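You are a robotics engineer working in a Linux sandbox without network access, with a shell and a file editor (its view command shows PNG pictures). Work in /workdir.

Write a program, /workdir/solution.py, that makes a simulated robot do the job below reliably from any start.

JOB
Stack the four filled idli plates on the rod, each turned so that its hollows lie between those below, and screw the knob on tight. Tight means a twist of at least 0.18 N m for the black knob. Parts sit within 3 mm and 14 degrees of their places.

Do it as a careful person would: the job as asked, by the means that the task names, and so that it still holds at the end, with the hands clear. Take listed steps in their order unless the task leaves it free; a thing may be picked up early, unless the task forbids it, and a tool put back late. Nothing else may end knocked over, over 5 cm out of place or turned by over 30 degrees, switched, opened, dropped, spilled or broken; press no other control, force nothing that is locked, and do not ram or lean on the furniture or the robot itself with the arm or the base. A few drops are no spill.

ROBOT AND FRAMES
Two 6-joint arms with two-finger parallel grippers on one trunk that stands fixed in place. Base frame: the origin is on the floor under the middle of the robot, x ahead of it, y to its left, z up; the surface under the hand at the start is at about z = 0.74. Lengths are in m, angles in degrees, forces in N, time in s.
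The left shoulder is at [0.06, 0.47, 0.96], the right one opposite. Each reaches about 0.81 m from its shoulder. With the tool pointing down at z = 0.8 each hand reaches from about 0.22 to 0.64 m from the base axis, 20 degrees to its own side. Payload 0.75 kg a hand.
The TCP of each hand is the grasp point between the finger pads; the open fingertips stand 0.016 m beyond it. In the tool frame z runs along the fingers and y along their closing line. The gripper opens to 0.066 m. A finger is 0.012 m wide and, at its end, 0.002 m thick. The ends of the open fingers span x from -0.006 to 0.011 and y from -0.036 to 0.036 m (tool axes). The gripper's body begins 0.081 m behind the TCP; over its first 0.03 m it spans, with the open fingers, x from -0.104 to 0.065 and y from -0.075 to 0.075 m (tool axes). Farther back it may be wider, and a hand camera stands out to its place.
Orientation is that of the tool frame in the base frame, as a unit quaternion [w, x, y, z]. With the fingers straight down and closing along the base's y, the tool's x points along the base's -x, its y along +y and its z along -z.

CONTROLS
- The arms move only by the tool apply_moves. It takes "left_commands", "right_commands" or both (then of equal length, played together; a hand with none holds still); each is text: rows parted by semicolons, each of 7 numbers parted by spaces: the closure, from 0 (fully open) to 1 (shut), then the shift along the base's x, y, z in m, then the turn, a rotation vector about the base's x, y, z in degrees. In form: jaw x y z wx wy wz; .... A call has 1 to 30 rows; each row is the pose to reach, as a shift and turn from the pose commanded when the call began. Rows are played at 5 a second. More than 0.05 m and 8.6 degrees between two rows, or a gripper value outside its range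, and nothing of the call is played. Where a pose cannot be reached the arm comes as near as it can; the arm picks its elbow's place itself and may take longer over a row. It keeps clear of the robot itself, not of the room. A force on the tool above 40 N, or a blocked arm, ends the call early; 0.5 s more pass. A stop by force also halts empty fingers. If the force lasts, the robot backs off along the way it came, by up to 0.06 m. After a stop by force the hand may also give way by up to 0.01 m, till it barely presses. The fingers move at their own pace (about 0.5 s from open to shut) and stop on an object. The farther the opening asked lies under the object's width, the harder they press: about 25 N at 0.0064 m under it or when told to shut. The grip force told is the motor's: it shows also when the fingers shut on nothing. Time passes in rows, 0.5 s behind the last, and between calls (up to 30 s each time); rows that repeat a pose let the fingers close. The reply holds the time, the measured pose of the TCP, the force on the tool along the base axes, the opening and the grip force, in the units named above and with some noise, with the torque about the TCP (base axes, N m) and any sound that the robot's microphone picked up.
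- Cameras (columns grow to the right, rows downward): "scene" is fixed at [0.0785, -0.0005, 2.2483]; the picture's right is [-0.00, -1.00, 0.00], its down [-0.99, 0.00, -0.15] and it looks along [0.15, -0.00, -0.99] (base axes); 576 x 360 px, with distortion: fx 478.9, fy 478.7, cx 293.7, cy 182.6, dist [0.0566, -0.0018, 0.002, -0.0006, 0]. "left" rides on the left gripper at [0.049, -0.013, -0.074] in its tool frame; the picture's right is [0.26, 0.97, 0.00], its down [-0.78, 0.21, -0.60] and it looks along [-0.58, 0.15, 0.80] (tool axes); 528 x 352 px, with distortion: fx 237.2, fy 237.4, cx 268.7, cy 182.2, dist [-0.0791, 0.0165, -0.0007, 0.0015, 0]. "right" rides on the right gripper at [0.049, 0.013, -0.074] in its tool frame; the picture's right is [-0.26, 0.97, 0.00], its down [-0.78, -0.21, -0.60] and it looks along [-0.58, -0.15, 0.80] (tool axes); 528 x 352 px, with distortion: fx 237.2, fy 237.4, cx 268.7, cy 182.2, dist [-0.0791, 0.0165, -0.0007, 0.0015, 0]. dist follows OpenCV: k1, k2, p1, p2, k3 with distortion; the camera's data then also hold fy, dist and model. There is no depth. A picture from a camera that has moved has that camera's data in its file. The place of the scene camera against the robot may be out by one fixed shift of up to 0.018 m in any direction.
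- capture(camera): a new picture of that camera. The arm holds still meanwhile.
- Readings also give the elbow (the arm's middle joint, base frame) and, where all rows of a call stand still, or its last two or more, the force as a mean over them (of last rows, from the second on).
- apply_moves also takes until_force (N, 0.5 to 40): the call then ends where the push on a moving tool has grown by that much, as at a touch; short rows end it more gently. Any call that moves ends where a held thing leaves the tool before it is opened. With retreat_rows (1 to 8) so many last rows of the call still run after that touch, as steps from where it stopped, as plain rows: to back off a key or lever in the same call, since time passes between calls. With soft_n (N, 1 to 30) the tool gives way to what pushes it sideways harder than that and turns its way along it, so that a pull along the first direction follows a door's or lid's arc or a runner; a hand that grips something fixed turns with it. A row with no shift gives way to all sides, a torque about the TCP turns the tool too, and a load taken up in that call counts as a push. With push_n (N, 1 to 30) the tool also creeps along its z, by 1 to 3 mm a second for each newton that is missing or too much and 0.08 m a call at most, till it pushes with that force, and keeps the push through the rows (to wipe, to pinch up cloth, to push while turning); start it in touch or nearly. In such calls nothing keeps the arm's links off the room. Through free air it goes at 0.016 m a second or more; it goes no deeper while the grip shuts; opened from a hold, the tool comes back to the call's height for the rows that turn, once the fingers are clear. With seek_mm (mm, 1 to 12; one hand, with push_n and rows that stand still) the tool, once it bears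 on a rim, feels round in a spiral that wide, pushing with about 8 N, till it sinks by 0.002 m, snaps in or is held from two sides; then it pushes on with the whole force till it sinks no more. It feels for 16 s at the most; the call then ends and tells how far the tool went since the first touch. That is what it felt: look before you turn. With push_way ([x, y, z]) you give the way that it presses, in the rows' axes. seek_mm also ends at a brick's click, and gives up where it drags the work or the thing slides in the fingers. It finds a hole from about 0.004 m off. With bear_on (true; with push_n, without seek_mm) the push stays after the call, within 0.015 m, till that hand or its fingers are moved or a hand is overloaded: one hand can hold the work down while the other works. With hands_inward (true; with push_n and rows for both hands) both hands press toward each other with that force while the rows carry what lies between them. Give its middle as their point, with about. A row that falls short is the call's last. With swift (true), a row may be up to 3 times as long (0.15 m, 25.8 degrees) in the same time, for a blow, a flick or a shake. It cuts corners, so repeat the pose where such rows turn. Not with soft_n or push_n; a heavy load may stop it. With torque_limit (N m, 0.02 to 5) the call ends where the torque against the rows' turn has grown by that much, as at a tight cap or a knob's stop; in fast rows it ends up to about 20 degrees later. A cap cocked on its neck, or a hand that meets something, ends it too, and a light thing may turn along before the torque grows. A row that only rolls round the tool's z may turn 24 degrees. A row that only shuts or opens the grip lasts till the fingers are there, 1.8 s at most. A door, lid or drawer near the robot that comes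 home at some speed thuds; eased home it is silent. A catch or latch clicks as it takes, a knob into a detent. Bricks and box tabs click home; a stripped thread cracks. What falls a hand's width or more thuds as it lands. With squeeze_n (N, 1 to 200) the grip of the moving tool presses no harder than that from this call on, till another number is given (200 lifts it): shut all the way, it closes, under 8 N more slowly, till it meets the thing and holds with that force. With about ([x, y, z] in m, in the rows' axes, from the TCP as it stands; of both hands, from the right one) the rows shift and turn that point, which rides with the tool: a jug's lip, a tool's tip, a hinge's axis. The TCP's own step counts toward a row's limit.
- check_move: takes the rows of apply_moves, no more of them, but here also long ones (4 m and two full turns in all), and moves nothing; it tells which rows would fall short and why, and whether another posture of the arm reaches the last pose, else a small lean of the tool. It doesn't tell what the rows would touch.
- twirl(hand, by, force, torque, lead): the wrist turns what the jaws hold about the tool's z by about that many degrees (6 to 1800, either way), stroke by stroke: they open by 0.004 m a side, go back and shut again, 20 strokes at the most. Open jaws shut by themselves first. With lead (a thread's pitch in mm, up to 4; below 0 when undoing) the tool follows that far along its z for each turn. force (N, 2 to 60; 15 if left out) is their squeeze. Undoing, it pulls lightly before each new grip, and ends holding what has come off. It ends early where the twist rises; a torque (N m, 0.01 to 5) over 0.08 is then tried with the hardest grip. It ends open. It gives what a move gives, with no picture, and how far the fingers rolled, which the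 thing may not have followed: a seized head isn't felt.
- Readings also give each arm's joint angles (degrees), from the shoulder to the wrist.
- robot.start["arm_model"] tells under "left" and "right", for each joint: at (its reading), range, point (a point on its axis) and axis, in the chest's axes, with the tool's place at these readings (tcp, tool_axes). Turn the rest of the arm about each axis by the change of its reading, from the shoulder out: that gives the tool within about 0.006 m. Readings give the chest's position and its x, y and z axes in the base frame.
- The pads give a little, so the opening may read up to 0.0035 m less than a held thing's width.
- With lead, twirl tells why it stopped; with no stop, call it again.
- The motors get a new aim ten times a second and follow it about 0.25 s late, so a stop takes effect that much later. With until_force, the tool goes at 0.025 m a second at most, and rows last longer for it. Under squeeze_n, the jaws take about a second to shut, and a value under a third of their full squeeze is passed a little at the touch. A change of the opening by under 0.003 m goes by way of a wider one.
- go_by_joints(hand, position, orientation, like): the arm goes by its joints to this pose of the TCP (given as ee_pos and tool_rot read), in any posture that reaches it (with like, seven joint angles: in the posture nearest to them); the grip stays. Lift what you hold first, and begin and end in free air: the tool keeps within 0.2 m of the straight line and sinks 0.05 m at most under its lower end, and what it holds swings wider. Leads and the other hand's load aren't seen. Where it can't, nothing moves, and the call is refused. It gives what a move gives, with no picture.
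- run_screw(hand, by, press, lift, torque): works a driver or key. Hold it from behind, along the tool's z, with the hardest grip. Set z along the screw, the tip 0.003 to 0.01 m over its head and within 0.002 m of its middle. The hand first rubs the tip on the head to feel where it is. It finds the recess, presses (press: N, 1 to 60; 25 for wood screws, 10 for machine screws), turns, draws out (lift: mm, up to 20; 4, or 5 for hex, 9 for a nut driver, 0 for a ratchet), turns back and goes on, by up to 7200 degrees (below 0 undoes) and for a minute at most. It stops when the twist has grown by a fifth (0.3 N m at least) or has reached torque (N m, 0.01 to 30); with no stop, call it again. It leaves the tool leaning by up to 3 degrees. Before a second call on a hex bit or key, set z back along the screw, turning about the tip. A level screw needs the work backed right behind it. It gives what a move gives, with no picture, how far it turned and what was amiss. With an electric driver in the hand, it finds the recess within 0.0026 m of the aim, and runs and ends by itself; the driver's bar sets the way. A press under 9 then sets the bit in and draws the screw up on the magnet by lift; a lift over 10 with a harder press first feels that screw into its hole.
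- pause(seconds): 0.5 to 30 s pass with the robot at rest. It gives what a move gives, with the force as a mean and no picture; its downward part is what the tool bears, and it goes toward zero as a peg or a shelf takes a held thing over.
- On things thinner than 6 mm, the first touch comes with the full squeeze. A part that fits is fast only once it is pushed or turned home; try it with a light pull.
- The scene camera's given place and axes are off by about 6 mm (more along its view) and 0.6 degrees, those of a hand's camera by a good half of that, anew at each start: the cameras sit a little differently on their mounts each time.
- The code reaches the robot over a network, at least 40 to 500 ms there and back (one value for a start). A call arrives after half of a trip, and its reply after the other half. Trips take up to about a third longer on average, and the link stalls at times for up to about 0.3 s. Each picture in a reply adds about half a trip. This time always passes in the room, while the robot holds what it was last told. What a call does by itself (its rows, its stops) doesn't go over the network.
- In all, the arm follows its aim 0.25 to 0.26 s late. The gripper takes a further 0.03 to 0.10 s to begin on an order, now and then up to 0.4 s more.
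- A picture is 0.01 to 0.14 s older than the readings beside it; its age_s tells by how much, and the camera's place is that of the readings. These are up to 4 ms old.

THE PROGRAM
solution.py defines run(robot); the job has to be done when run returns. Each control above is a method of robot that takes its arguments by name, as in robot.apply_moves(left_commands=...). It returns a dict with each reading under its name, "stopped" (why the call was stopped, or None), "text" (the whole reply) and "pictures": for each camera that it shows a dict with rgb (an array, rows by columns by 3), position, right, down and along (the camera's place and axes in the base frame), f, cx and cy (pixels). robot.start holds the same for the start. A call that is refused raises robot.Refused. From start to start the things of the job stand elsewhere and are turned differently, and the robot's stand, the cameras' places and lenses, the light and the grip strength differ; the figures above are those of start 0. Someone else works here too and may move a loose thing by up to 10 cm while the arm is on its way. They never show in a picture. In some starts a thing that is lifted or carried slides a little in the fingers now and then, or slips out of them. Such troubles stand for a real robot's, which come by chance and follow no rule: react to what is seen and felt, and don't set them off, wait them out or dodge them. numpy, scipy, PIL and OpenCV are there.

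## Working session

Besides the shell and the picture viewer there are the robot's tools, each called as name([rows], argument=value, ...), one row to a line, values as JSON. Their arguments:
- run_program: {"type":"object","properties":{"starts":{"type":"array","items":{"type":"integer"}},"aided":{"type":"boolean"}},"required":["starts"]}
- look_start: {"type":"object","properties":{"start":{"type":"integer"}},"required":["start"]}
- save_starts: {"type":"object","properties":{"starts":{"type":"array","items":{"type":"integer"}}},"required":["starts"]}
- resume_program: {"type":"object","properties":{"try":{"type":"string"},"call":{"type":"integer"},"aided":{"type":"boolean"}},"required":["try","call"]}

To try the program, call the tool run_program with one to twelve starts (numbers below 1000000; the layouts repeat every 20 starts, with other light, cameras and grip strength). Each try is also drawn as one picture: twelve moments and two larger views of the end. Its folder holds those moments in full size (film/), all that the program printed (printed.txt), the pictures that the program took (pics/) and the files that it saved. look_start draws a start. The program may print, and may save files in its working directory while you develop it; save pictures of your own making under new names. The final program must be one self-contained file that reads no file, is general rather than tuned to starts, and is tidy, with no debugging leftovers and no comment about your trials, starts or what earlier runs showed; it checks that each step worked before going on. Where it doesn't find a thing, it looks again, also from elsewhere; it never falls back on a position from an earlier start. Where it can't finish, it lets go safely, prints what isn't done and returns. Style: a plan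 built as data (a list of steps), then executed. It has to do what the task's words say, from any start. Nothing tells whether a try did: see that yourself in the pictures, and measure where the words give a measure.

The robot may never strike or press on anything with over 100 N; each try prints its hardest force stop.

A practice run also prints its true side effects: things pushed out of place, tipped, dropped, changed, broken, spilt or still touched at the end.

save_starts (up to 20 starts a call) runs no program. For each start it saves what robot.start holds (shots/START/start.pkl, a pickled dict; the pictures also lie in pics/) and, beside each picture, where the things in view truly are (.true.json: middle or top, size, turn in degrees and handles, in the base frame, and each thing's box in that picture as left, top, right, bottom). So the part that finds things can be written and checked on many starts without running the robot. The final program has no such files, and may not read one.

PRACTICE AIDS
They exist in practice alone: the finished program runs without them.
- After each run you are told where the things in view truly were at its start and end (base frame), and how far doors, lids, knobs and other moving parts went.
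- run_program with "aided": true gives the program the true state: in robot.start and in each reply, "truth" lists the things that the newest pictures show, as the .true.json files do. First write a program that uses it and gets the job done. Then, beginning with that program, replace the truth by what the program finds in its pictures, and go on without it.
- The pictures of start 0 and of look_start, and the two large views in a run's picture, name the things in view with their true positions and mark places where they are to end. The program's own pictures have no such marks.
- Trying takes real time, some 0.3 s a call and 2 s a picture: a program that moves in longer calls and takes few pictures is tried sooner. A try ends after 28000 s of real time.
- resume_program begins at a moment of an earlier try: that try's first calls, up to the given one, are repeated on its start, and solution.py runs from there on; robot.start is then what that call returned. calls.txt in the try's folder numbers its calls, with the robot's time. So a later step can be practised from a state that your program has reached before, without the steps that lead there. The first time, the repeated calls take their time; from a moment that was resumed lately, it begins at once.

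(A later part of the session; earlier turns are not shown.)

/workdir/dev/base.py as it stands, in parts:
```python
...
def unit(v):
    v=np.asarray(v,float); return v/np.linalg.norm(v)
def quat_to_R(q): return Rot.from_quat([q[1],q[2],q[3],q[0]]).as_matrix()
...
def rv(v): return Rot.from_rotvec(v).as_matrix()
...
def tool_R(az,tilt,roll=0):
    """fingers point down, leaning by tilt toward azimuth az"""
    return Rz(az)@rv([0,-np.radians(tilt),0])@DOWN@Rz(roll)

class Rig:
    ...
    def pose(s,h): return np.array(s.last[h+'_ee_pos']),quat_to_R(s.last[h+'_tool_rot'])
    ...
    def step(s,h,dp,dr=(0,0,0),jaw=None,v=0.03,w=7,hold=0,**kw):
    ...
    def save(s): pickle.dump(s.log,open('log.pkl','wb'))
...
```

View /tmp/m0.png

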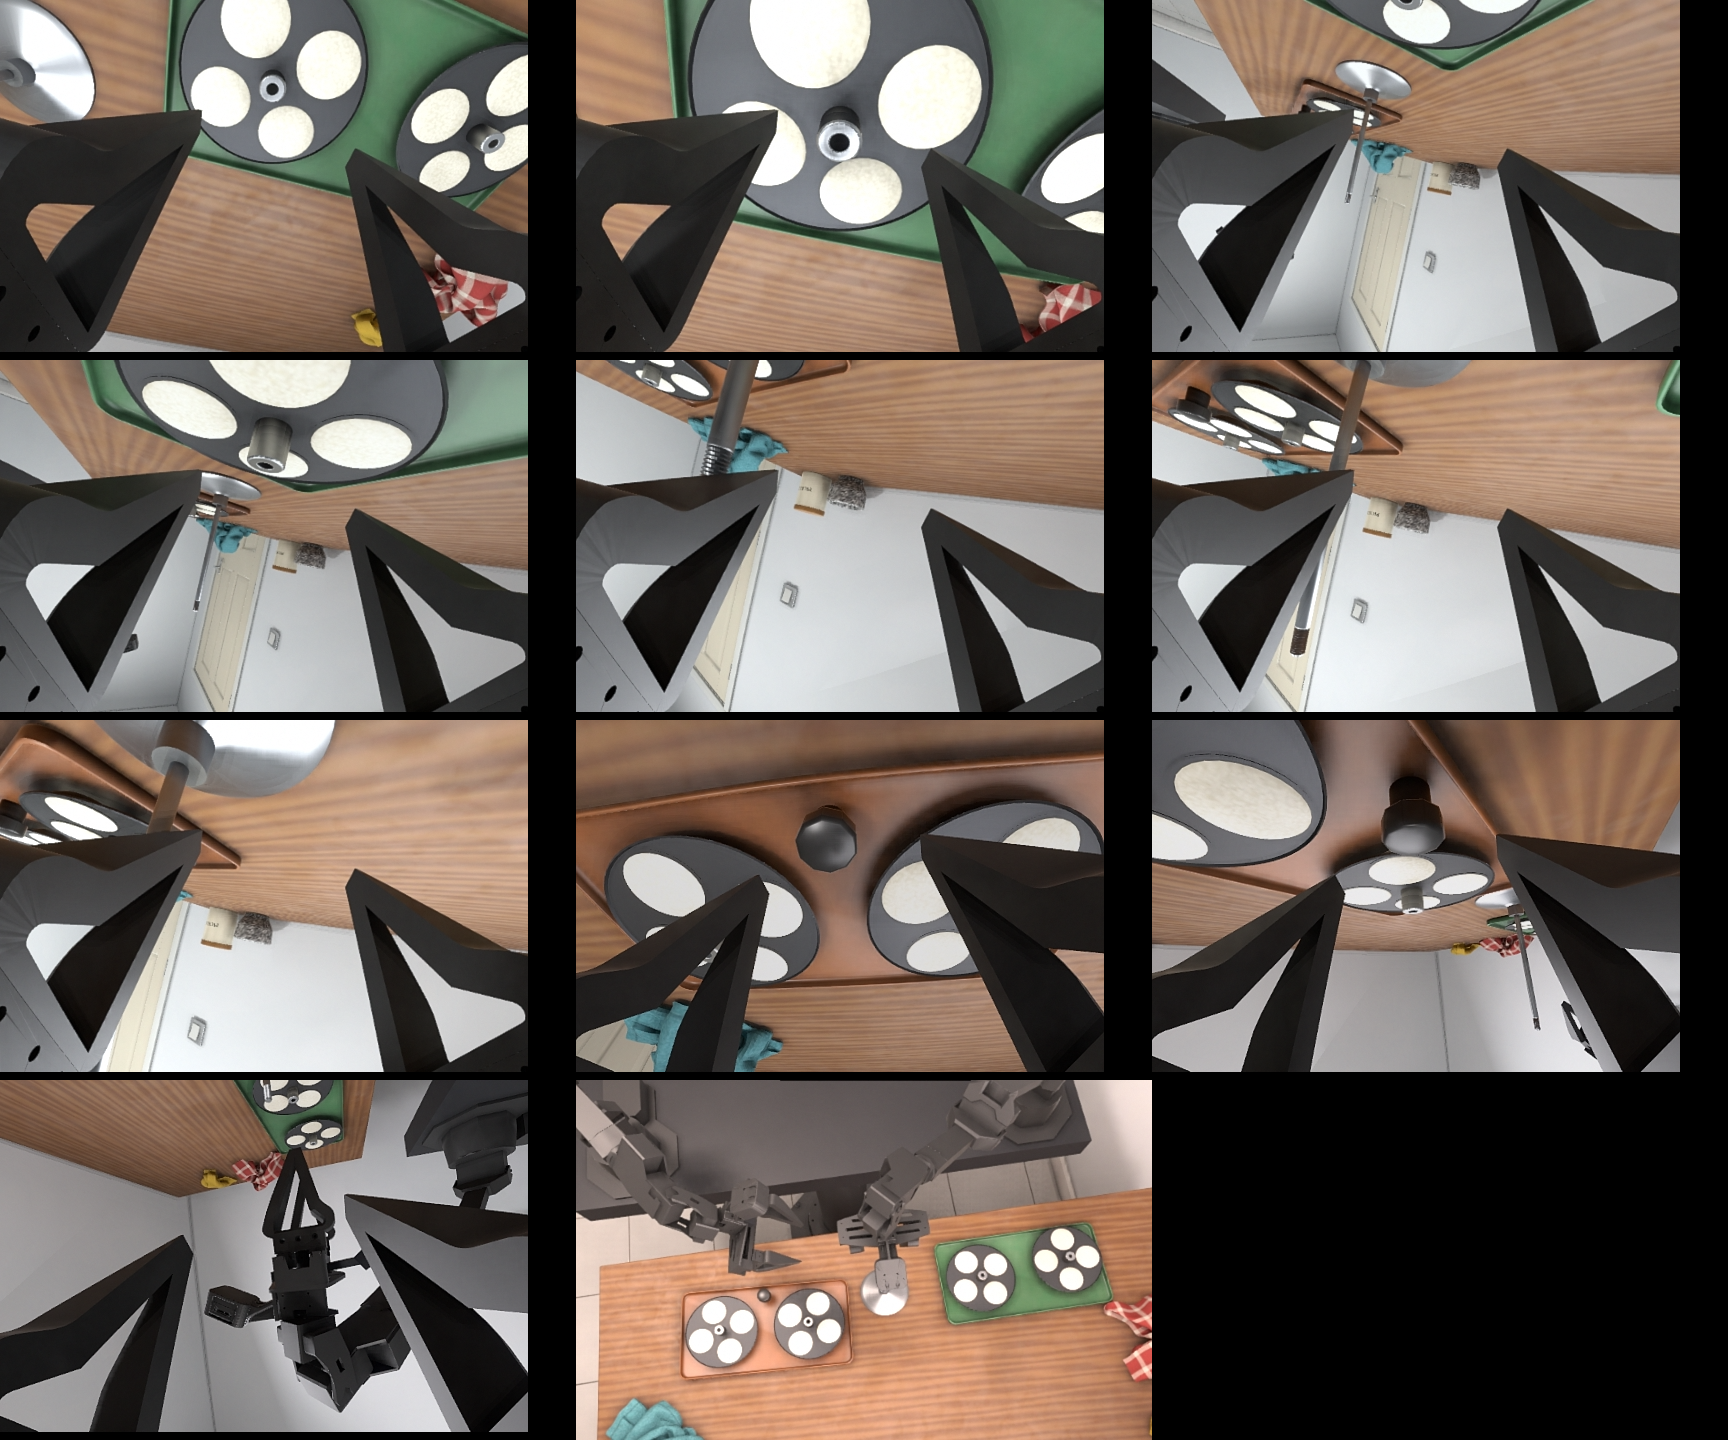

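```bash
cd /workdir; python3 - <<'EOF'
import pickle,numpy as np
L=pickle.load(open('runs/003_start3/log.pkl','rb'))
for i,(n,kw,r,p) in enumerate(L):
    t=r.get('truth'); 
    t=t['things'] if isinstance(t,dict) else t
    print(i,n,r.get('t'),r.get('left_ee_pos'),[ (x['centre'],x['yaw']) for x in t if 'stand' in x['name']])
print(L[2][2]['truth'])
EOF
head -12 runs/003_start3/calls.txt | cut -c1-200
python3 - <<'EOF'
from PIL import Image
P='/workdir/runs/003_start3/pics/'
C=[('007_left',(200,80,330,180)),('015_left',(200,40,330,140)),('020_left',(80,40,210,140)),('024_left',(80,220,210,320)),('027_left',(110,0,240,100)),('037_right',(200,45,330,145)),('032_right',(185,70,315,170)),('015_left',(150,90,280,190)),('015_left',(130,170,260,270))]
M=Image.new('RGB',(520*3,400*3))
for k,(f,b) in enumerate(C):
    M.paste(Image.open(P+f+'.png').crop(b).resize((520,400),Image.BICUBIC),((k%3)*520,(k//3)*400))
M.save('/tmp/m0.png')
EOF
```

```text
0 apply_moves 2.2 [0.3281, 0.1329, 1.0497] [([0.499, 0.069, 0.835], -91.0)]
1 apply_moves 4.9 [0.449, 0.2954, 0.8995] [([0.499, 0.069, 0.835], -91.0)]
2 capture None None [([0.499, 0.069, 0.835], -91.0)]
3 apply_moves 7.0 [0.4491, 0.2965, 0.8098] [([0.499, 0.069, 0.835], -91.0)]
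4 apply_moves 8.2 [0.4463, 0.2973, 0.8059] [([0.499, 0.069, 0.835], -91.0)]
5 capture None None [([0.499, 0.069, 0.835], -91.0)]
6 apply_moves 10.4 [0.4465, 0.2962, 0.8718] [([0.499, 0.069, 0.835], -91.0)]
7 apply_moves 14.0 [0.4531, 0.3408, 0.887] [([0.499, 0.069, 0.835], -91.0)]
8 apply_moves 15.1 [0.4547, 0.3455, 0.8764] [([0.499, 0.069, 0.835], -91.0)]
9 capture None None [([0.499, 0.069, 0.835], -91.0)]
10 apply_moves 17.1 [0.4372, 0.3346, 0.816] [([0.499, 0.069, 0.835], -91.0)]
11 apply_moves 18.2 [0.4354, 0.3342, 0.8133] [([0.499, 0.069, 0.835], -91.0)]
12 capture None None [([0.499, 0.069, 0.835], -91.0)]
13 apply_moves 20.9 [0.4415, 0.2963, 0.9199] [([0.499, 0.069, 0.835], -91.0)]
14 apply_moves 23.5 [0.4828, 0.0908, 0.9324] [([0.446, 0.068, 0.835], -74.0)]
15 apply_moves 24.7 [0.4804, 0.0893, 0.9275] [([0.445, 0.068, 0.836], -74.0)]
16 capture None None [([0.445, 0.068, 0.836], -74.0)]
17 apply_moves 27.0 [0.4412, 0.1237, 0.8489] [([0.446, 0.069, 0.835], -74.0)]
18 apply_moves 28.2 [0.4402, 0.1249, 0.8469] [([0.446, 0.069, 0.835], -74.0)]
19 capture None None [([0.446, 0.069, 0.835], -74.0)]
20 apply_moves 30.2 [0.4697, 0.103, 0.8074] [([0.446, 0.069, 0.835], -74.0)]
21 apply_moves 31.5 [0.4711, 0.0983, 0.808] [([0.446, 0.066, 0.835], -74.0)]
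22 capture None None [([0.446, 0.066, 0.835], -74.0)]
23 apply_moves 34.5 [0.3964, 0.1696, 0.9328] [([0.446, 0.066, 0.835], -74.0)]
24 apply_moves 36.8 [0.3953, 0.1705, 0.9331] [([0.446, 0.066, 0.835], -74.0)]
25 apply_moves 37.9 [0.3952, 0.1707, 0.933] [([0.446, 0.066, 0.835], -74.0)]
26 capture None None [([0.446, 0.066, 0.835], -74.0)]
27 apply_moves 39.9 [0.3949, 0.171, 0.933] [([0.446, 0.066, 0.835], -74.0)]
28 apply_moves 43.1 [0.3947, 0.1715, 0.9328] [([0.446, 0.066, 0.835], -74.0)]
29 apply_moves 44.2 [0.3946, 0.1716, 0.9328] [([0.446, 0.066, 0.835], -74.0)]
30 capture None None [([0.446, 0.066, 0.835], -74.0)]
31 apply_moves 46.8 [0.3945, 0.1718, 0.933] [([0.446, 0.066, 0.835], -74.0)]
32 apply_moves 49.6 [0.4199, 0.0537, 1.0235] [([0.446, 0.066, 0.835], -74.0)]
33 apply_moves 50.9 [0.4201, 0.0533, 1.0249] [([0.446, 0.066, 0.835], -74.0)]
34 apply_moves 53.2 [0.4201, 0.0531, 1.0251] [([0.446, 0.066, 0.835], -74.0)]
35 apply_moves 54.3 [0.4202, 0.053, 1.0251] [([0.446, 0.066, 0.835], -74.0)]
36 capture None None [([0.446, 0.066, 0.835], -74.0)]
37 capture None None [([0.446, 0.066, 0.835], -74.0)]
[{'name': 'idli stand rod', 'centre': [0.499, 0.069, 0.835], 'size': [0.116, 0.116, 0.19], 'yaw': -91.0, 'tilt': 0, 'foot_top_z': [0.74, 0.93]}, {'name': 'idli plate', 'centre': [0.435, 0.506, 0.762], 'size': [0.164, 0.164, 0.036], 'yaw': 177.0, 'tilt': 0, 'foot_top_z': [0.744, 0.78]}, {'name': 'idli plate', 'centre': [0.45, 0.295, 0.762], 'size': [0.164, 0.164, 0.036], 'yaw': 122.0, 'tilt': 0, 'foot_top_z': [0.744, 0.78]}, {'name': 'idli plate', 'centre': [0.498, -0.119, 0.762], 'size': [0.164, 0.164, 0.036], 'yaw': 150.0, 'tilt': 0, 'foot_top_z': [0.744, 0.78]}, {'name': 'idli plate', 'centre': [0.486, -0.318, 0.762], 'size': [0.164, 0.164, 0.036], 'yaw': 108.0, 'tilt':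 0, 'foot_top_z': [0.744, 0.78]}, {'name': 'black knob', 'centre': [0.42, -0.214, 0.76], 'size': [0.032, 0.032, 0.033], 'yaw': 87.0, 'tilt': 0, 'foot_top_z': [0.744, 0.777]}, {'name': 'long green tray', 'centre': [0.45, 0.395, 0.746], 'size': [0.39, 0.2, 0.013], 'yaw': -90.0, 'tilt': 0, 'foot_top_z': [0.74, 0.753]}, {'name': 'long brown tray', 'centre': [0.492, -0.219, 0.746], 'size': [0.39, 0.2, 0.013], 'yaw': -93.0, 'tilt': 0, 'foot_top_z': [0.74, 0.753]}, {'name': 'red checked cloth', 'centre': [0.652, 0.67, 0.764], 'corners': [[0.554, 0.697, 0.759], [0.557, 0.565, 0.753], [0.732, 0.585, 0.748], [0.678, 0.766, 0.741]], 'top_z': 0.815}]
1 2.2 s apply_moves
2 4.9 s apply_moves
3 5.3 s capture
4 7.0 s apply_moves
5 8.2 s apply_moves
6 8.6 s capture
7 10.4 s apply_moves
8 14.0 s apply_moves
9 15.1 s apply_moves
10 15.4 s capture
11 17.1 s apply_moves
12 18.2 s apply_moves
```

View /tmp/m0.png

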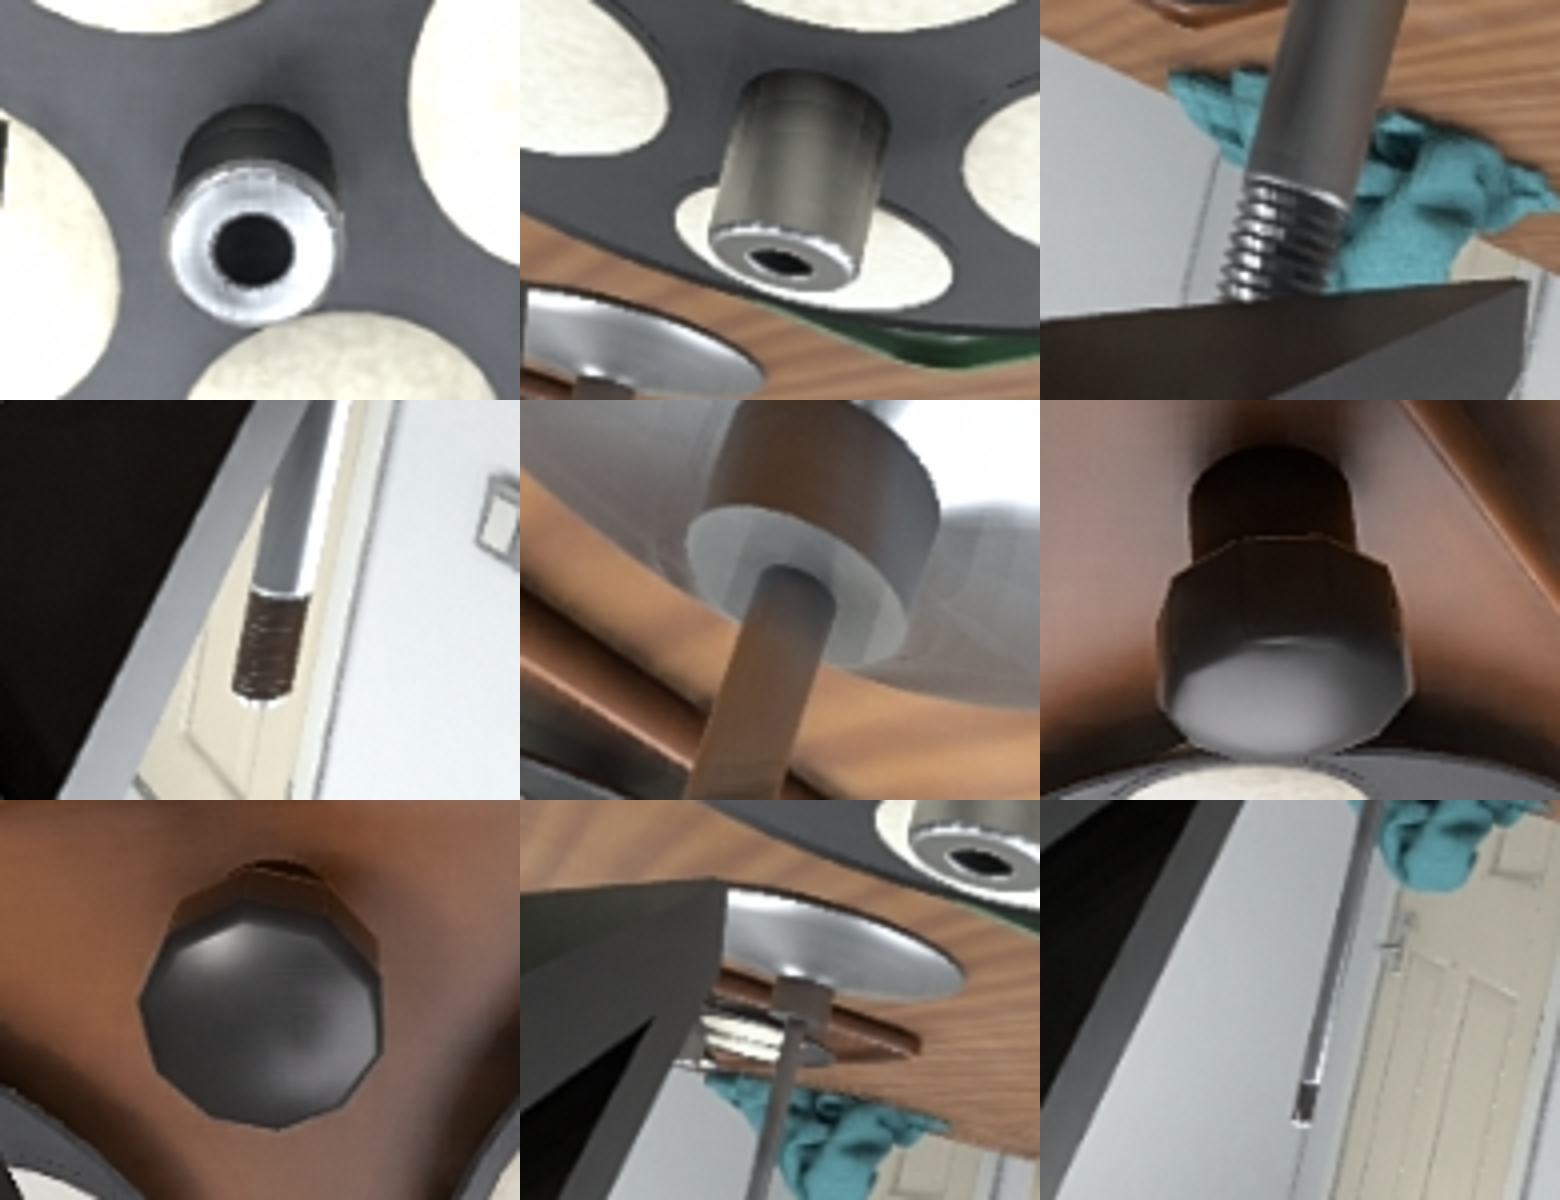

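```bash
cd /workdir; cat > dev/vis0.py <<'EOF'
import numpy as np, cv2, pickle, glob
from scipy.spatial.transform import Rotation as Rot
from scipy.optimize import least_squares
from scipy import ndimage as ndi
class Cam:
    def __init__(s,p):
        s.rgb=p['rgb']; s.pos=np.array(p['position'],float)
        R=np.array([p['right'],p['down'],p['along']],float).T
        u,_,vt=np.linalg.svd(R); s.R=u@vt
        s.K=np.array([[p['f'],0,p['cx']],[0,p.get('fy',p['f']),p['cy']],[0,0,1.]]); s.dist=np.array(p.get('dist',[0]*5),float)
    def proj_c(s,P):
        P=np.asarray(P,float); z=np.maximum(P[...,2],1e-4); x=P[...,0]/z; y=P[...,1]/z
        k1,k2,p1,p2,k3=s.dist; r2=x*x+y*y; k=1+r2*(k1+r2*(k2+r2*k3))
        return np.stack([s.K[0,0]*(x*k+2*p1*x*y+p2*(r2+2*x*x))+s.K[0,2], s.K[1,1]*(y*k+p1*(r2+2*y*y)+2*p2*x*y)+s.K[1,2]],-1)
    def proj(s,P): return s.proj_c((np.asarray(P,float)-s.pos)@s.R)
    def ray_c(s,uv):
        uv=np.asarray(uv,float); n=cv2.undistortPointsIter(uv.reshape(-1,1,2),s.K,s.dist,None,None,(3,30,1e-9)).reshape(uv.shape)
        return np.concatenate([n,np.ones(uv.shape[:-1]+(1,))],-1)
    def ray(s,uv): return s.ray_c(uv)@s.R.T
    def on_z(s,uv,z):
        d=s.ray(uv); return s.pos+d*((z-s.pos[2])/d[...,2])[...,None]
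def load(f):
    r=pickle.load(open(f,'rb')); return Cam(list(r['pictures'].values())[0]),r
def circle(c,r,n=60):
    a=np.arange(n)*2*np.pi/n
    return np.asarray(c,float)+r*np.stack([np.cos(a),np.sin(a),0*a],1)
def draw(cam,curves,scale=3,box=None,cols=None):
    im=cv2.resize(cam.rgb,None,fx=scale,fy=scale,interpolation=cv2.INTER_CUBIC)
    for i,uv in enumerate(curves):
        for p in uv:
            if np.all(np.abs(p)<2000): cv2.circle(im,(int(((p[0]+.5)*scale-.5)*16),int(((p[1]+.5)*scale-.5)*16)),12,(255,0,0) if cols is None else cols[i],-1,cv2.LINE_AA,4)
    if box: im=im[box[1]*scale:box[3]*scale,box[0]*scale:box[2]*scale]
    return im
def save(im,f='/tmp/m0.png'): cv2.imwrite(f,im[...,::-1])
EOF
cat > dev/fit1.py <<'EOF'
import sys; sys.path.insert(0,'dev')
from vis0 import *
fs=sorted(glob.glob('runs/003_start3/snap_*'))
for f in [fs[0],fs[1],fs[3]]:
    cam,r=load(f)
    g=cam.rgb.min(2); m=(g>170).astype(np.uint8)
    cs,_=cv2.findContours(m,cv2.RETR_EXTERNAL,cv2.CHAIN_APPROX_NONE)
    print(f)
    for c in cs:
        if len(c)<60: continue
        P=cam.on_z(c[:,0].astype(float),0.755)[:,:2]
        if np.linalg.norm(P.mean(0)-[0.45,0.295])>0.08: continue
        e=cv2.fitEllipse((P*1000).astype(np.float32)); print(np.round(e[0],1),np.round(e[1],1), np.degrees(np.arctan2(e[0][1]-295,e[0][0]-450)))
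EOF
python3 dev/fit1.py
```

```text
runs/003_start3/snap_00_left_plate_hi.pkl
[495. 323.] [54.3 55.1] 31.88259050777654
[457.  298.2] [20.6 22.2] 24.657136295389066
[476.9 255.1] [52.9 54.9] -56.05943768739515
[426.1 340. ] [53.8 54.4] 117.93914420634371
[413.4 273.2] [42.6 56.8] -149.19572268783338
runs/003_start3/snap_01_left_plate_lo.pkl
[488.3 317. ] [51.5 80. ] 29.94586388988373
[473.6 255.1] [46.8 54.4] -59.45328699543164
[424.1 338.1] [54.5 55.3] 121.00340915135898
[412.2 271.4] [39.8 58. ] -147.98735015912604
runs/003_start3/snap_03_left_plate_tilt_lo.pkl
[465.5 262.6] [44.7 48.1] -64.45836150469967
[484.  324.2] [49.4 51.9] 40.651399090125665
[402.6 279.5] [47.8 50.1] -161.85180429846355
[427.3 333.3] [26.7 56.1] 120.62303843443414
```

```bash
cd /workdir; cat >> dev/vis0.py <<'EOF'
def edges(img,uv,n,rng,pol):
    """subpixel strongest step along normals; pol=+1: inside brighter"""
    t=np.arange(-rng-1,rng+1.01,0.5)
    Q=uv[:,None,:]+t[None,:,None]*n[:,None,:]
    v=ndi.map_coordinates(img,[Q[...,1],Q[...,0]],order=1,mode='nearest')
    d=(v[:,:-2]-v[:,2:]); d=np.abs(d) if pol==0 else d*pol
    d=ndi.gaussian_filter1d(d,1.0,axis=1)
    k=np.clip(d[:,1:-1].argmax(1)+1,1,d.shape[1]-2); i=np.arange(len(uv))
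    a,b,c=d[i,k-1],d[i,k],d[i,k+1]
    off=np.clip(0.5*(a-c)/np.minimum(a-2*b+c,-1e-6),-1,1)
    s=t[1:-1][k]+0.5*off
    H,W=img.shape
    ok=(uv[:,0]>rng+1)&(uv[:,0]<W-rng-2)&(uv[:,1]>rng+1)&(uv[:,1]<H-rng-2)
    return s,b*ok
def normals(uv):
    t=np.roll(uv,-1,0)-np.roll(uv,1,0); n=np.stack([t[:,1],-t[:,0]],1); n/=np.linalg.norm(n,axis=1)[:,None]+1e-9
    return n*np.sign(((uv-uv.mean(0))*n).sum())
EOF
cat > dev/fit1.py <<'EOF'
import sys; sys.path.insert(0,'dev')
from vis0 import *
fs=sorted(glob.glob('runs/003_start3/snap_*'))
cams=[load(f)[0] for f in [fs[0],fs[1],fs[3]]]
imgs=[c.rgb.astype(np.float32).mean(2) for c in cams]
def model(g):
    dh,rh,zr,zh,rhub,rb,zb=g[:7]
    C=[circle([dh*np.cos(a),dh*np.sin(a),0],rh,80) for a in np.arange(4)*np.pi/2]
    return C+[circle([0,0,zr],0.082,160),circle([0,0,zh],rb,30),circle([0,0,zh],rhub,40),circle([0,0,zb],rhub,40)]
def proj(k,x):
    p=x[8+6*k:14+6*k]; R=Rot.from_rotvec(p[3:]).as_matrix()@Rot.from_euler('z',122,degrees=True).as_matrix()
    return [cams[k].proj(c@R.T+p[:3]) for c in model(x)]
x=np.r_[0.048,0.027,0.0,0.024,0.010,0.0045,0,0.0,[0.451,0.297,0.755,0,0,0]*3]
pols=[1,1,1,1,-1,-1]
for it,rng in enumerate([14,10,6,4,3,2,2,2]):
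    obs=[]
    for k in range(3):
        uvs=proj(k,x)
        for j in range(4 if it<3 else 6):
            n=normals(uvs[j]); s,w=edges(imgs[k],uvs[j],n,rng if j<5 else 3,pols[j]); ok=w>(25 if j<4 else 12)
            obs.append((k,j,ok,uvs[j]+s[:,None]*n,n))
    def res(y):
        U=[proj(k,y) for k in range(3)]
        r=np.concatenate([(((U[k][j]-q)*n).sum(1)+y[7]*pols[j])[ok] for k,j,ok,q,n in obs])
        return np.r_[r,(y[:7]-x[:7])*(1e4 if it<4 else 10)]
    o=least_squares(res,x,loss='cauchy',f_scale=max(0.3,rng/6),x_scale='jac'); x=o.x
    print(np.round(x[:8]*1000,2),np.median(np.abs(o.fun)))
for k in range(3): print(np.round(x[8+6*k:11+6*k]*1000,1),np.degrees(x[11+6*k:14+6*k]).round(2))
save(np.vstack([draw(cams[1],proj(1,x),3,(100,0,430,240)),draw(cams[2],proj(2,x),3,(120,0,450,140))]))
EOF
python3 dev/fit1.py
```

```text
[  48.07   26.77    0.     24.     10.      4.5     0.   -568.69] 0.25624800580275875
[ 48.12  26.65   0.    24.    10.     4.5    0.   -70.74] 0.08661880033952213
[48.14 26.61  0.   24.   10.    4.5   0.   17.13] 0.07469868409602745
[ 49.13  27.21   0.26  23.27  10.     4.73  -0.   -68.79] 0.10660256917511732
[49.12 27.14  0.37 21.92 10.    4.83  0.   24.42] 0.09606550334285294
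[49.13 27.14  0.38 21.96 10.    4.83 -0.   25.81] 0.09102850640418045
[49.13 27.14  0.37 21.97 10.    4.83 -0.   24.32] 0.09154836127186228
[49.13 27.14  0.37 21.97 10.    4.83 -0.   24.33] 0.09139882726955466
[451.1 297.3 757. ] [ 0.99 -1.49 -1.13]
[448.5 294.9 757. ] [ 0.77 -1.44 -1.49]
[445.7 295.1 751.1] [ 1.15 -0.32 -1.67]
```

View /tmp/m0.png

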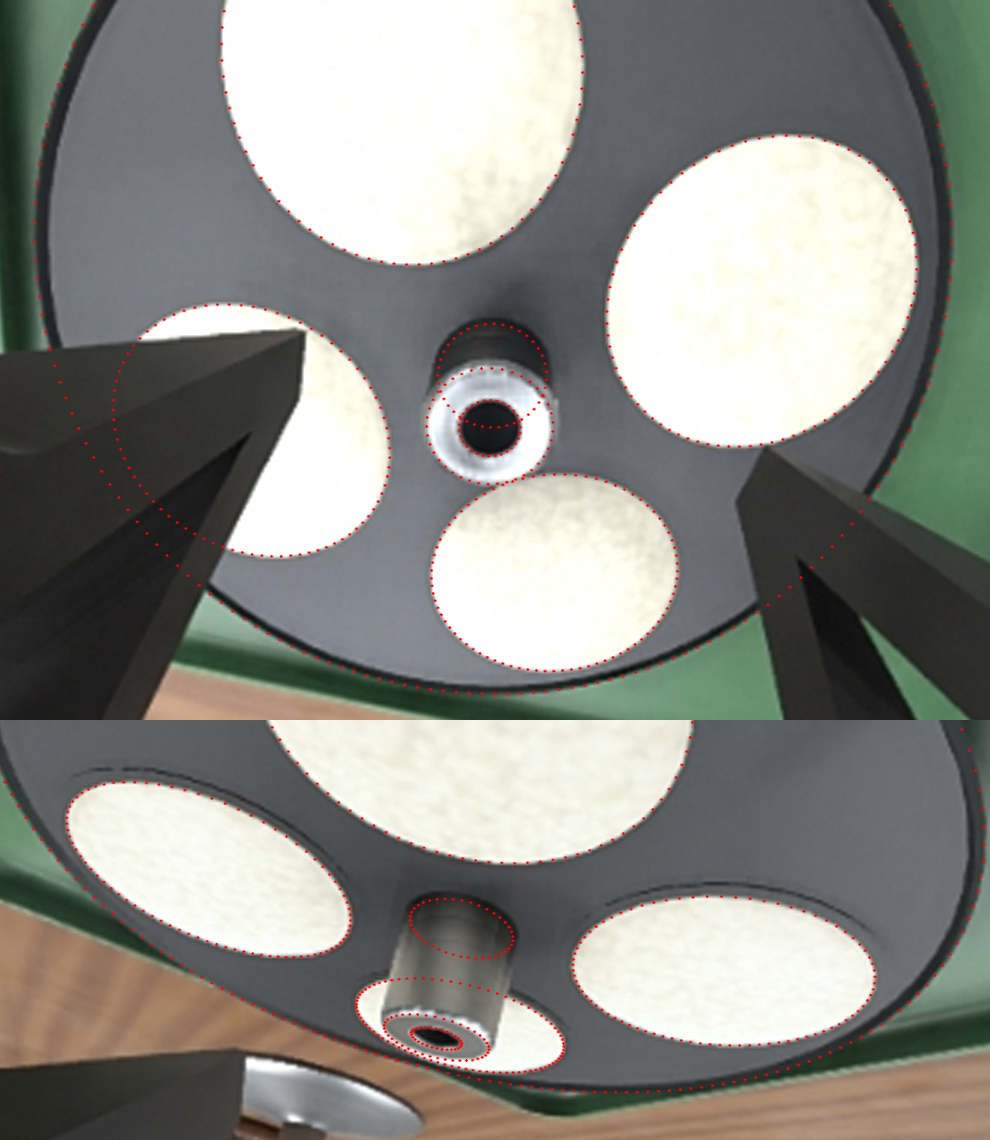

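```bash
cd /workdir; cat > dev/kin.py <<'EOF'
class Kin:
    def __init__(s,start,h):
        m=start['arm_model'][h]; s.idx=[i for i,a in enumerate(m['axis']) if np.linalg.norm(a)>0.5]
        C=np.array(start['chest axes']).T; c=np.array(start['chest position'])
        s.q0=np.radians(np.array(m['at'])[s.idx]); s.ax=np.array([unit(C@m['axis'][i]) for i in s.idx]); s.pt=np.array([c+C@m['point'][i] for i in s.idx])
        s.lim=np.radians(np.array(m['range'])[s.idx]); s.p0=c+C@m['tcp']
        u,_,vt=np.linalg.svd(C@np.array(m['tool_axes']).T); s.R0=u@vt
    def fk(s,q,jac=False):
        R=np.eye(3); t=np.zeros(3); A=[];P=[]
        for a,p,d in zip(s.ax,s.pt,q-s.q0):
            A.append(R@a); P.append(R@p+t)
            Ri=rv(a*d); t=R@(p-Ri@p)+t; R=R@Ri
        p=R@s.p0+t
        if not jac: return p,R@s.R0
        A=np.array(A);P=np.array(P)
        return p,R@s.R0,np.vstack([np.cross(A,p-P).T,A.T]),P
    def ik(s,p,R,q,n=60):
        q=np.array(q,float)
        for i in range(n):
            p1,R1,J,_=s.fk(q,True); e=np.r_[p-p1,Rot.from_matrix(R@R1.T).as_rotvec()]
            if np.abs(e).max()<1e-7: break
            d=np.linalg.solve(J.T@J+1e-5*np.eye(6),J.T@e); q+=d*min(1,0.3/np.abs(d).max())
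        return q,np.abs(e).max()
    def read(s,r,h): return np.radians(np.array(r[h+'_joint angles'])[s.idx])
EOF
cat > /tmp/t.py <<'EOF'
exec(open('dev/base.py').read()); exec(open('dev/kin.py').read())
np.set_printoptions(precision=1,suppress=True,linewidth=150)
s=pickle.load(open('shots/3/start.pkl','rb')); K=Kin(s,'left')
L=pickle.load(open('runs/003_start3/log.pkl','rb'))
for n,kw,r,p in L[:24:3]:
    if 'left_ee_pos' in r:
        p,R=K.fk(K.read(r,'left')); print((p-r['left_ee_pos'])*1000,np.degrees(Rot.from_matrix(R@quat_to_R(r['left_tool_rot']).T).as_rotvec()))
def sol(p,az,tilt):
    rad=np.degrees(np.arctan2(p[1]-0.47,p[0]-0.06))
    q,_=K.ik(p,tool_R(rad,0),K.q0)
    for t in np.linspace(0,1,12): q,e=K.ik(p,tool_R(rad+(az-rad)*min(1,2*t),tilt*t),q)
    return np.degrees(q),e,K.fk(q,True)[3][4]
for st in [(0.39,0.064),(0.47,0.05),(0.53,-0.03),(0.48,0.154)]:
  for az in [-90,-75,-10,0,15]:
    print(st,az,*[sol(np.array([*st,z]),az,50)[0] for z in (0.97,0.79)])
for pl in [(0.33,0.226),(0.33,0.46),(0.39,0.53),(0.45,0.3)]:
  for az in [-135,-90,-60,-30,0,30,60,90]:
    q,e,w=sol(np.array([*pl,0.772]),az,50); print(pl,az,q,'%.0e'%e,w*100)
EOF
python3 /tmp/t.py
```

```text
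[-0.3 -0.1 -0.2] [ 0.1  0.1 -0.1]
[-0.2 -0.2 -0.4] [-0.1  0.1  0.1]
[-0.4  0.3  0. ] [ 0.   0.1 -0.1]
[0.1 0.2 0.8] [-0.1 -0.  -0. ]
[-0.2 -0.1  0.3] [ 0.   0.  -0.1]
[-0.3 -0.2  0.6] [-0.1  0.   0. ]
(0.39, 0.064) -90 [ 37.5  17.2  98.5  58.2  45.6 -88.5] [  37.5   38.7  104.    88.1   37.4 -127.7]
(0.39, 0.064) -75 [ 41.6  12.7 105.4  57.6  29.9 -76.8] [  41.6   35.7  110.9  113.1   27.2 -138.6]
(0.39, 0.064) -10 [ 64.7  17.9  97.6 -58.   47.5  89.4] [ 64.7  39.1 103.  -85.8  38.8 126.9]
(0.39, 0.064) 0 [ 66.4  21.9  91.2 -56.1  57.7  94.3] [ 66.4  41.9  96.7 -74.4  46.7 123.7]
(0.39, 0.064) 15 [ 67.8  28.9  79.7 -52.7  72.7 100. ] [ 67.7  47.   85.4 -61.7  59.6 121.9]
(0.47, 0.05) -90 [ 33.1  95.5 -54.6  41.  102.3 -34.2] [  33.1   48.2   82.9   71.9   42.5 -110.7]
(0.47, 0.05) -75 [ 36.3  99.2 -64.   29.1 100.4 -21.6] [  36.3   44.1   91.9   87.9   28.6 -115. ]
(0.47, 0.05) -10 [ 56.6  97.8 -60.4 -34.5 101.   26.7] [ 56.6  45.6  88.5 -80.3  34.4 112.5]
(0.47, 0.05) 0 [ 58.5  31.   76.  -52.7  55.2  83.2] [ 58.5  48.7  81.9 -70.7  43.8 110.5]
(0.47, 0.05) 15 [ 60.3  89.3 -39.7 -50.2 105.6  49.9] [ 60.3  54.8  68.9 -60.   58.8 109.6]
(0.53, -0.03) -90 [ 36.4  73.   -4.1  38.9  78.9 -50. ] [ 36.4  68.2  40.8  53.2  50.3 -81.7]
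(0.53, -0.03) -75 [ 39.3  83.5 -26.6  27.   80.2 -29.8] [ 39.3 105.8 -34.7  28.9  67.7 -36.7]
(0.53, -0.03) -10 [ 56.   51.2  39.4 -40.8  57.4  58.6] [ 56.   64.1  49.3 -55.5  41.9  80.8]
(0.53, -0.03) 0 [ 57.6  72.9  -3.5 -40.6  80.9  53. ] [ 57.6  94.2 -11.9 -43.   71.3  62. ]
(0.53, -0.03) 15 [ 59.2  70.    3.8 -45.6  88.7  67.3] [ 59.2  81.4  13.6 -48.6  74.2  82.8]
(0.48, 0.154) -90 [ 21.2  23.2  89.1  55.5  60.  -95. ] [  21.2   42.9   94.6   72.1   48.6 -122.9]
(0.48, 0.154) -75 [ 23.8  17.3  98.5  58.1  44.6 -87.5] [  23.8   38.7  103.9   89.2   36.6 -127.6]
(0.48, 0.154) -10 [ 47.1  13.8 103.7 -58.   32.9  79.3] [  47.    36.4  109.2 -107.1   28.8  135.2]
(0.48, 0.154) 0 [ 49.8  16.9  99.1 -58.3  43.4  86.8] [ 49.8  38.5 104.5 -90.7  35.8 128.2]
(0.48, 0.154) 15 [ 52.6  22.8  89.8 -55.8  58.9  94.5] [ 52.6  42.5  95.4 -73.1  47.7 123. ]
(0.33, 0.226) -135 [  19.7   39.9  107.    47.9   68.8 -148.1] 2e-10 [43.8 33.4 90. ]
(0.33, 0.226) -90 [  18.6   30.3  133.8   94.6   46.7 -159.2] 3e-09 [33.  37.9 90. ]
(0.33, 0.226) -60 [  29.9   27.5  146.4  147.    44.7 -175.7] 3e-09 [25.4 35.8 90. ]
(0.33, 0.226) -30 [  50.6   27.3  147.7 -157.8   45.3  177.5] 1e-09 [19.8 30.3 90. ]
(0.33, 0.226) 0 [  64.4   29.5  136.8 -103.8   45.3  162.5] 5e-09 [17.7 22.6 90. ]
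(0.33, 0.226) 30 [ 66.8  35.  119.8 -64.9  57.1 149.7] 5e-10 [19.8 15.  90. ]
(0.33, 0.226) 60 [ 62.8  42.2 101.5 -42.   74.1 148.8] 2e-10 [25.3  9.4 90. ]
(0.33, 0.226) 90 [ 55.8  49.3  85.2 -25.5  90.  156.3] 1e-10 [33.   7.3 90. ]
(0.33, 0.46) -135 [ -14.5   38.8  109.8   23.4   78.2 -164.4] 9e-11 [43.8 56.8 90. ]
(0.33, 0.46) -90 [ -27.9   31.7  129.4   51.    60.5 -160.8] 2e-10 [33.  61.3 90. ]
(0.33, 0.46) -60 [ -32.3   27.7  145.2   81.8   50.6 -170.9] 7e-10 [25.4 59.2 90. ]
(0.33, 0.46) -30 [ -25.8   27.8  159.8  128.9   54.5 -187.8] 2e-09 [19.8 53.7 90. ]
(0.33, 0.46) 0 [   4.8   30.7  166.1 -176.    66.8  181.5] 7e-09 [17.7 46.  90. ]
(0.33, 0.46) 30 [  32.1   27.4  158.1 -121.7   52.7  186. ] 2e-09 [19.8 38.4 90. ]
(0.33, 0.46) 60 [ 36.4  28.1 143.  -76.4  51.5 168.6] 6e-10 [25.3 32.8 90. ]
(0.33, 0.46) 90 [ 31.1  32.4 127.2 -47.8  62.3 160.3] 2e-10 [33.  30.7 90. ]
(0.39, 0.53) -135 [ -21.    47.8   88.5   18.2   91.  -163.7] 7e-11 [49.8 63.8 90. ]
(0.39, 0.53) -90 [ -32.8   39.   109.3   42.9   70.8 -152.2] 2e-10 [39.  68.3 90. ]
(0.39, 0.53) -60 [ -37.2   32.6  126.6   67.2   55.4 -154.7] 6e-10 [31.4 66.2 90. ]
(0.39, 0.53) -30 [ -34.7   28.1  143.   108.    46.7 -169. ] 3e-09 [25.8 60.7 90. ]
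(0.39, 0.53) 0 [ -18.7   27.   153.4  161.4   50.4 -180.2] 8e-10 [23.7 53.  90. ]
(0.39, 0.53) 30 [   4.7   27.   151.3 -144.4   48.6  178.7] 2e-09 [25.8 45.4 90. ]
(0.39, 0.53) 60 [ 15.9  29.1 138.2 -93.1  48.1 163.4] 2e-09 [31.3 39.8 90. ]
(0.39, 0.53) 90 [ 15.7  34.5 121.1 -58.3  60.  152.6] 3e-10 [39.  37.7 90. ]
(0.45, 0.3) -135 [   7.1   52.5   78.1   37.2   86.5 -143.2] 3e-10 [55.8 40.8 90. ]
(0.45, 0.3) -90 [   2.5   38.8  109.8   68.2   55.5 -140.9] 8e-10 [45.  45.3 90. ]
(0.45, 0.3) -60 [   6.8   32.4  127.1  108.5   40.3 -154.4] 1e-08 [37.4 43.2 90. ]
(0.45, 0.3) -30 [  19.9   29.7  136.1  166.8   36.  -175.9] 1e-09 [31.8 37.7 90. ]
(0.45, 0.3) 0 [  35.6   30.8  132.4 -132.5   37.2  163.7] 1e-08 [29.7 30.  90. ]
(0.45, 0.3) 30 [ 43.7  35.7 118.  -82.7  47.8 144.8] 3e-09 [31.8 22.4 90. ]
(0.45, 0.3) 60 [ 44.   43.6  98.2 -53.8  67.  139.2] 2e-10 [37.3 16.8 90. ]
(0.45, 0.3) 90 [ 39.6  53.2  76.6 -36.2  87.9 143.6] 2e-10 [45.  14.7 90. ]
```

```bash
cd /workdir; cat > dev/kin.py <<'EOF'
class Kin:
    def __init__(s,start,h):
        m=start['arm_model'][h]; s.idx=[i for i,a in enumerate(m['axis']) if np.linalg.norm(a)>0.5]
        C=np.array(start['chest axes']).T; c=np.array(start['chest position'])
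        s.q0=np.radians(np.array(m['at'])[s.idx]); s.ax=np.array([unit(C@m['axis'][i]) for i in s.idx]); s.pt=np.array([c+C@m['point'][i] for i in s.idx])
        s.lim=np.radians(np.array(m['range'])[s.idx]); s.p0=c+C@m['tcp']
        u,_,vt=np.linalg.svd(C@np.array(m['tool_axes']).T); s.R0=u@vt
        s.p0,s.R0,J,s.pt=s.fk(np.zeros(6),True); s.ax=J[3:].T.copy(); s.q0=np.zeros(6)
    def fk(s,q,jac=False):
        R=np.eye(3); t=np.zeros(3); A=[];P=[]
        for a,p,d in zip(s.ax,s.pt,q-s.q0):
            A.append(R@a); P.append(R@p+t)
            Ri=rv(a*d); t=R@(p-Ri@p)+t; R=R@Ri
        p=R@s.p0+t
        if not jac: return p,R@s.R0
        A=np.array(A);P=np.array(P)
        return p,R@s.R0,np.vstack([np.cross(A,p-P).T,A.T]),P
    def ik(s,p,R):
        S,E,W=s.pt[1],s.pt[2],s.pt[4]
        w=p+R@s.R0.T@(W-s.p0)-S
        l1,l2,d=np.linalg.norm(E-S),np.linalg.norm(W-E),np.linalg.norm(w)
        if not abs(l1-l2)<d<l1+l2: return None
        sg=np.sign([s.ax[0,2],s.ax[1,1],s.ax[2,1],s.ax[3,0],s.ax[4,1],s.ax[5,0]])
        el=lambda v:np.arctan2(v[2],v[0])
        az=np.arctan2(w[1],w[0]); up=np.arcsin(w[2]/d)
        e1=up+np.arccos((l1*l1+d*d-l2*l2)/(2*l1*d)); e2=up-np.arccos((l2*l2+d*d-l1*l1)/(2*l2*d))
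        a=el(E-S)-e1; b=el(W-E)-e2
        M=(rv([0,0,az])@rv([0,b,0])).T@R@s.R0.T
        q5=np.arccos(np.clip(M[0,0],-1,1)); q4=np.arctan2(M[1,0],-M[2,0]); q6=np.arctan2(M[0,1],M[0,2])
        q=sg*np.array([az,a,b-a,q4,q5,q6]); q[2]%=2*np.pi
        for i in range(2):
            p1,R1,J,_=s.fk(q,True); q=q+np.linalg.solve(J.T@J+1e-6*np.eye(6),J.T@np.r_[p-p1,Rot.from_matrix(R@R1.T).as_rotvec()])
        return q
    def read(s,r,h):
        q=np.radians(np.array(r[h+'_joint angles'])[s.idx]); return q
EOF
cat > /tmp/t.py <<'EOF'
exec(open('dev/base.py').read()); exec(open('dev/kin.py').read())
np.set_printoptions(precision=3,suppress=True,linewidth=150)
s=pickle.load(open('shots/3/start.pkl','rb'))
L=pickle.load(open('runs/003_start3/log.pkl','rb'))
for h in ('left','right'):
  K=Kin(s,h); print(K.ax,K.pt,K.p0,K.R0)
  for n,kw,r,p in L[::5]:
    if 'left_ee_pos' in r:
        print(np.degrees(K.ik(np.array(r[h+'_ee_pos']),quat_to_R(r[h+'_tool_rot']))-K.read(r,h)))
EOF
python3 /tmp/t.py
```

```text
[[ 0.  0. -1.]
 [ 0.  1.  0.]
 [ 0.  1. -0.]
 [-0. -0. -1.]
 [-0.  1. -0.]
 [-0. -0. -1.]] [[0.06  0.47  0.912]
 [0.06  0.47  0.96 ]
 [0.119 0.47  1.26 ]
 [0.119 0.47  1.46 ]
 [0.12  0.47  1.56 ]
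 [0.12  0.47  1.665]] [0.119 0.47  1.76 ] [[ 1.     0.001 -0.001]
 [-0.001  1.     0.   ]
 [ 0.001 -0.     1.   ]]
[ 1.319 -1.78   2.505 -2.196 -1.214  1.672]
[ -39.452   24.382    9.42  -156.264  -36.799  113.432]
[  0.517  -0.007   0.487 -59.172  -0.51   59.453]
[  -0.017    0.006    0.059 -378.683   -0.1    378.756]
[-0.027 -0.064  0.046  2.54  -0.079 -2.545]
[  9.65    5.633  55.22   10.349 -54.554   5.477]
[[ 0.  0.  1.]
 [-0.  1.  0.]
 [-0.  1. -0.]
 [-0. -0.  1.]
 [ 0.  1.  0.]
 [ 0.  0.  1.]] [[ 0.06  -0.47   0.912]
 [ 0.06  -0.47   0.96 ]
 [ 0.119 -0.47   1.26 ]
 [ 0.119 -0.47   1.46 ]
 [ 0.119 -0.47   1.56 ]
 [ 0.119 -0.47   1.665]] [ 0.119 -0.47   1.76 ] [[ 1.    -0.001 -0.001]
 [ 0.001  1.     0.   ]
 [ 0.001 -0.     1.   ]]
[-0.017 -0.875  0.672 -0.055  0.129  0.018]
[-0.031 -0.864  0.774 -0.05   0.19  -0.021]
[ 0.033 -0.885  0.727 -0.027  0.098 -0.065]
[ 0.021 -0.807  0.68  -0.027  0.168 -0.075]
[-0.104 -3.395  4.176  0.769 -0.803 -2.627]
[ -2.319  -4.971   4.928   2.42  -12.628  -3.589]
```

```bash
cd /workdir; python3 - <<'EOF'
s=open('dev/kin.py').read()
s=s.replace("s.ax[3,0],s.ax[4,1],s.ax[5,0]","s.ax[3,2],s.ax[4,1],s.ax[5,2]")
s=s.replace("q5=np.arccos(np.clip(M[0,0],-1,1)); q4=np.arctan2(M[1,0],-M[2,0]); q6=np.arctan2(M[0,1],M[0,2])","q5=np.arccos(np.clip(M[2,2],-1,1)); q4=np.arctan2(M[1,2],M[0,2]); q6=np.arctan2(M[2,1],-M[2,0])")
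open('dev/kin.py','w').write(s)
EOF
python3 /tmp/t.py | grep -v '^ \[\|^\[\['
cat > dev/e2.py <<'EOF'
def run(robot):
    g=Rig(robot); K=Kin(robot.start,'left'); h='left'
    cmd=list(g.pose(h)); rec=[]
    def to(p,R,**kw):
        r=g.step(h,p-cmd[0],np.degrees(Rot.from_matrix(R@cmd[1].T).as_rotvec()),**kw); cmd[0]=p; cmd[1]=R
        rec.append((p,R,{k:v for k,v in r.items() if k not in('pictures','text','truth')})); return r
    p=np.array([0.46,0.33,0.95]); R=tool_R(-70,40)
    to(p,R); q=K.ik(p,R); print(np.degrees(q))
    for k in range(3): to(p,R)
    for j in range(6):
        a=[0.4,0.4,0.4,1.0,0.7,1.0][j]
        for v in [1,2,3,4,5,6,5,4,3,2,1,0,-1,-2,-3,-4,-5,-6,-3,0]:
            d=np.zeros(6); d[j]=np.radians(a*v); to(*K.fk(q+d))
    for k in range(4): to(p,R,hold=10)
    pickle.dump(rec,open('rec.pkl','wb'))
EOF
cat dev/base.py dev/kin.py dev/e2.py > solution.py
```

```text
[-0.041 -0.067  0.061  0.009 -0.126  0.015]
[-0.074  0.056 -0.065 -0.044 -0.002  0.011]
[ 0.067  0.088 -0.018  0.979 -0.108 -0.97 ]
[-0.025  0.043  0.021  0.791  0.021 -0.723]
[-0.024  0.01   0.01  -0.126 -0.075  0.119]
[-0.021  0.03   0.014  0.055 -0.05  -0.072]
[-0.033  0.001 -0.042 -0.009 -0.05   0.003]
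[-0.048  0.01   0.075  0.009 -0.002 -0.023]
[ 0.017 -0.007  0.026  0.035 -0.096 -0.063]
[ 0.005  0.067 -0.019  0.035 -0.025 -0.074]
[-0.012  0.026  0.036  0.001 -0.069  0.043]
[ 0.014 -0.014  0.024 -0.1   -0.043  0.13 ]
```

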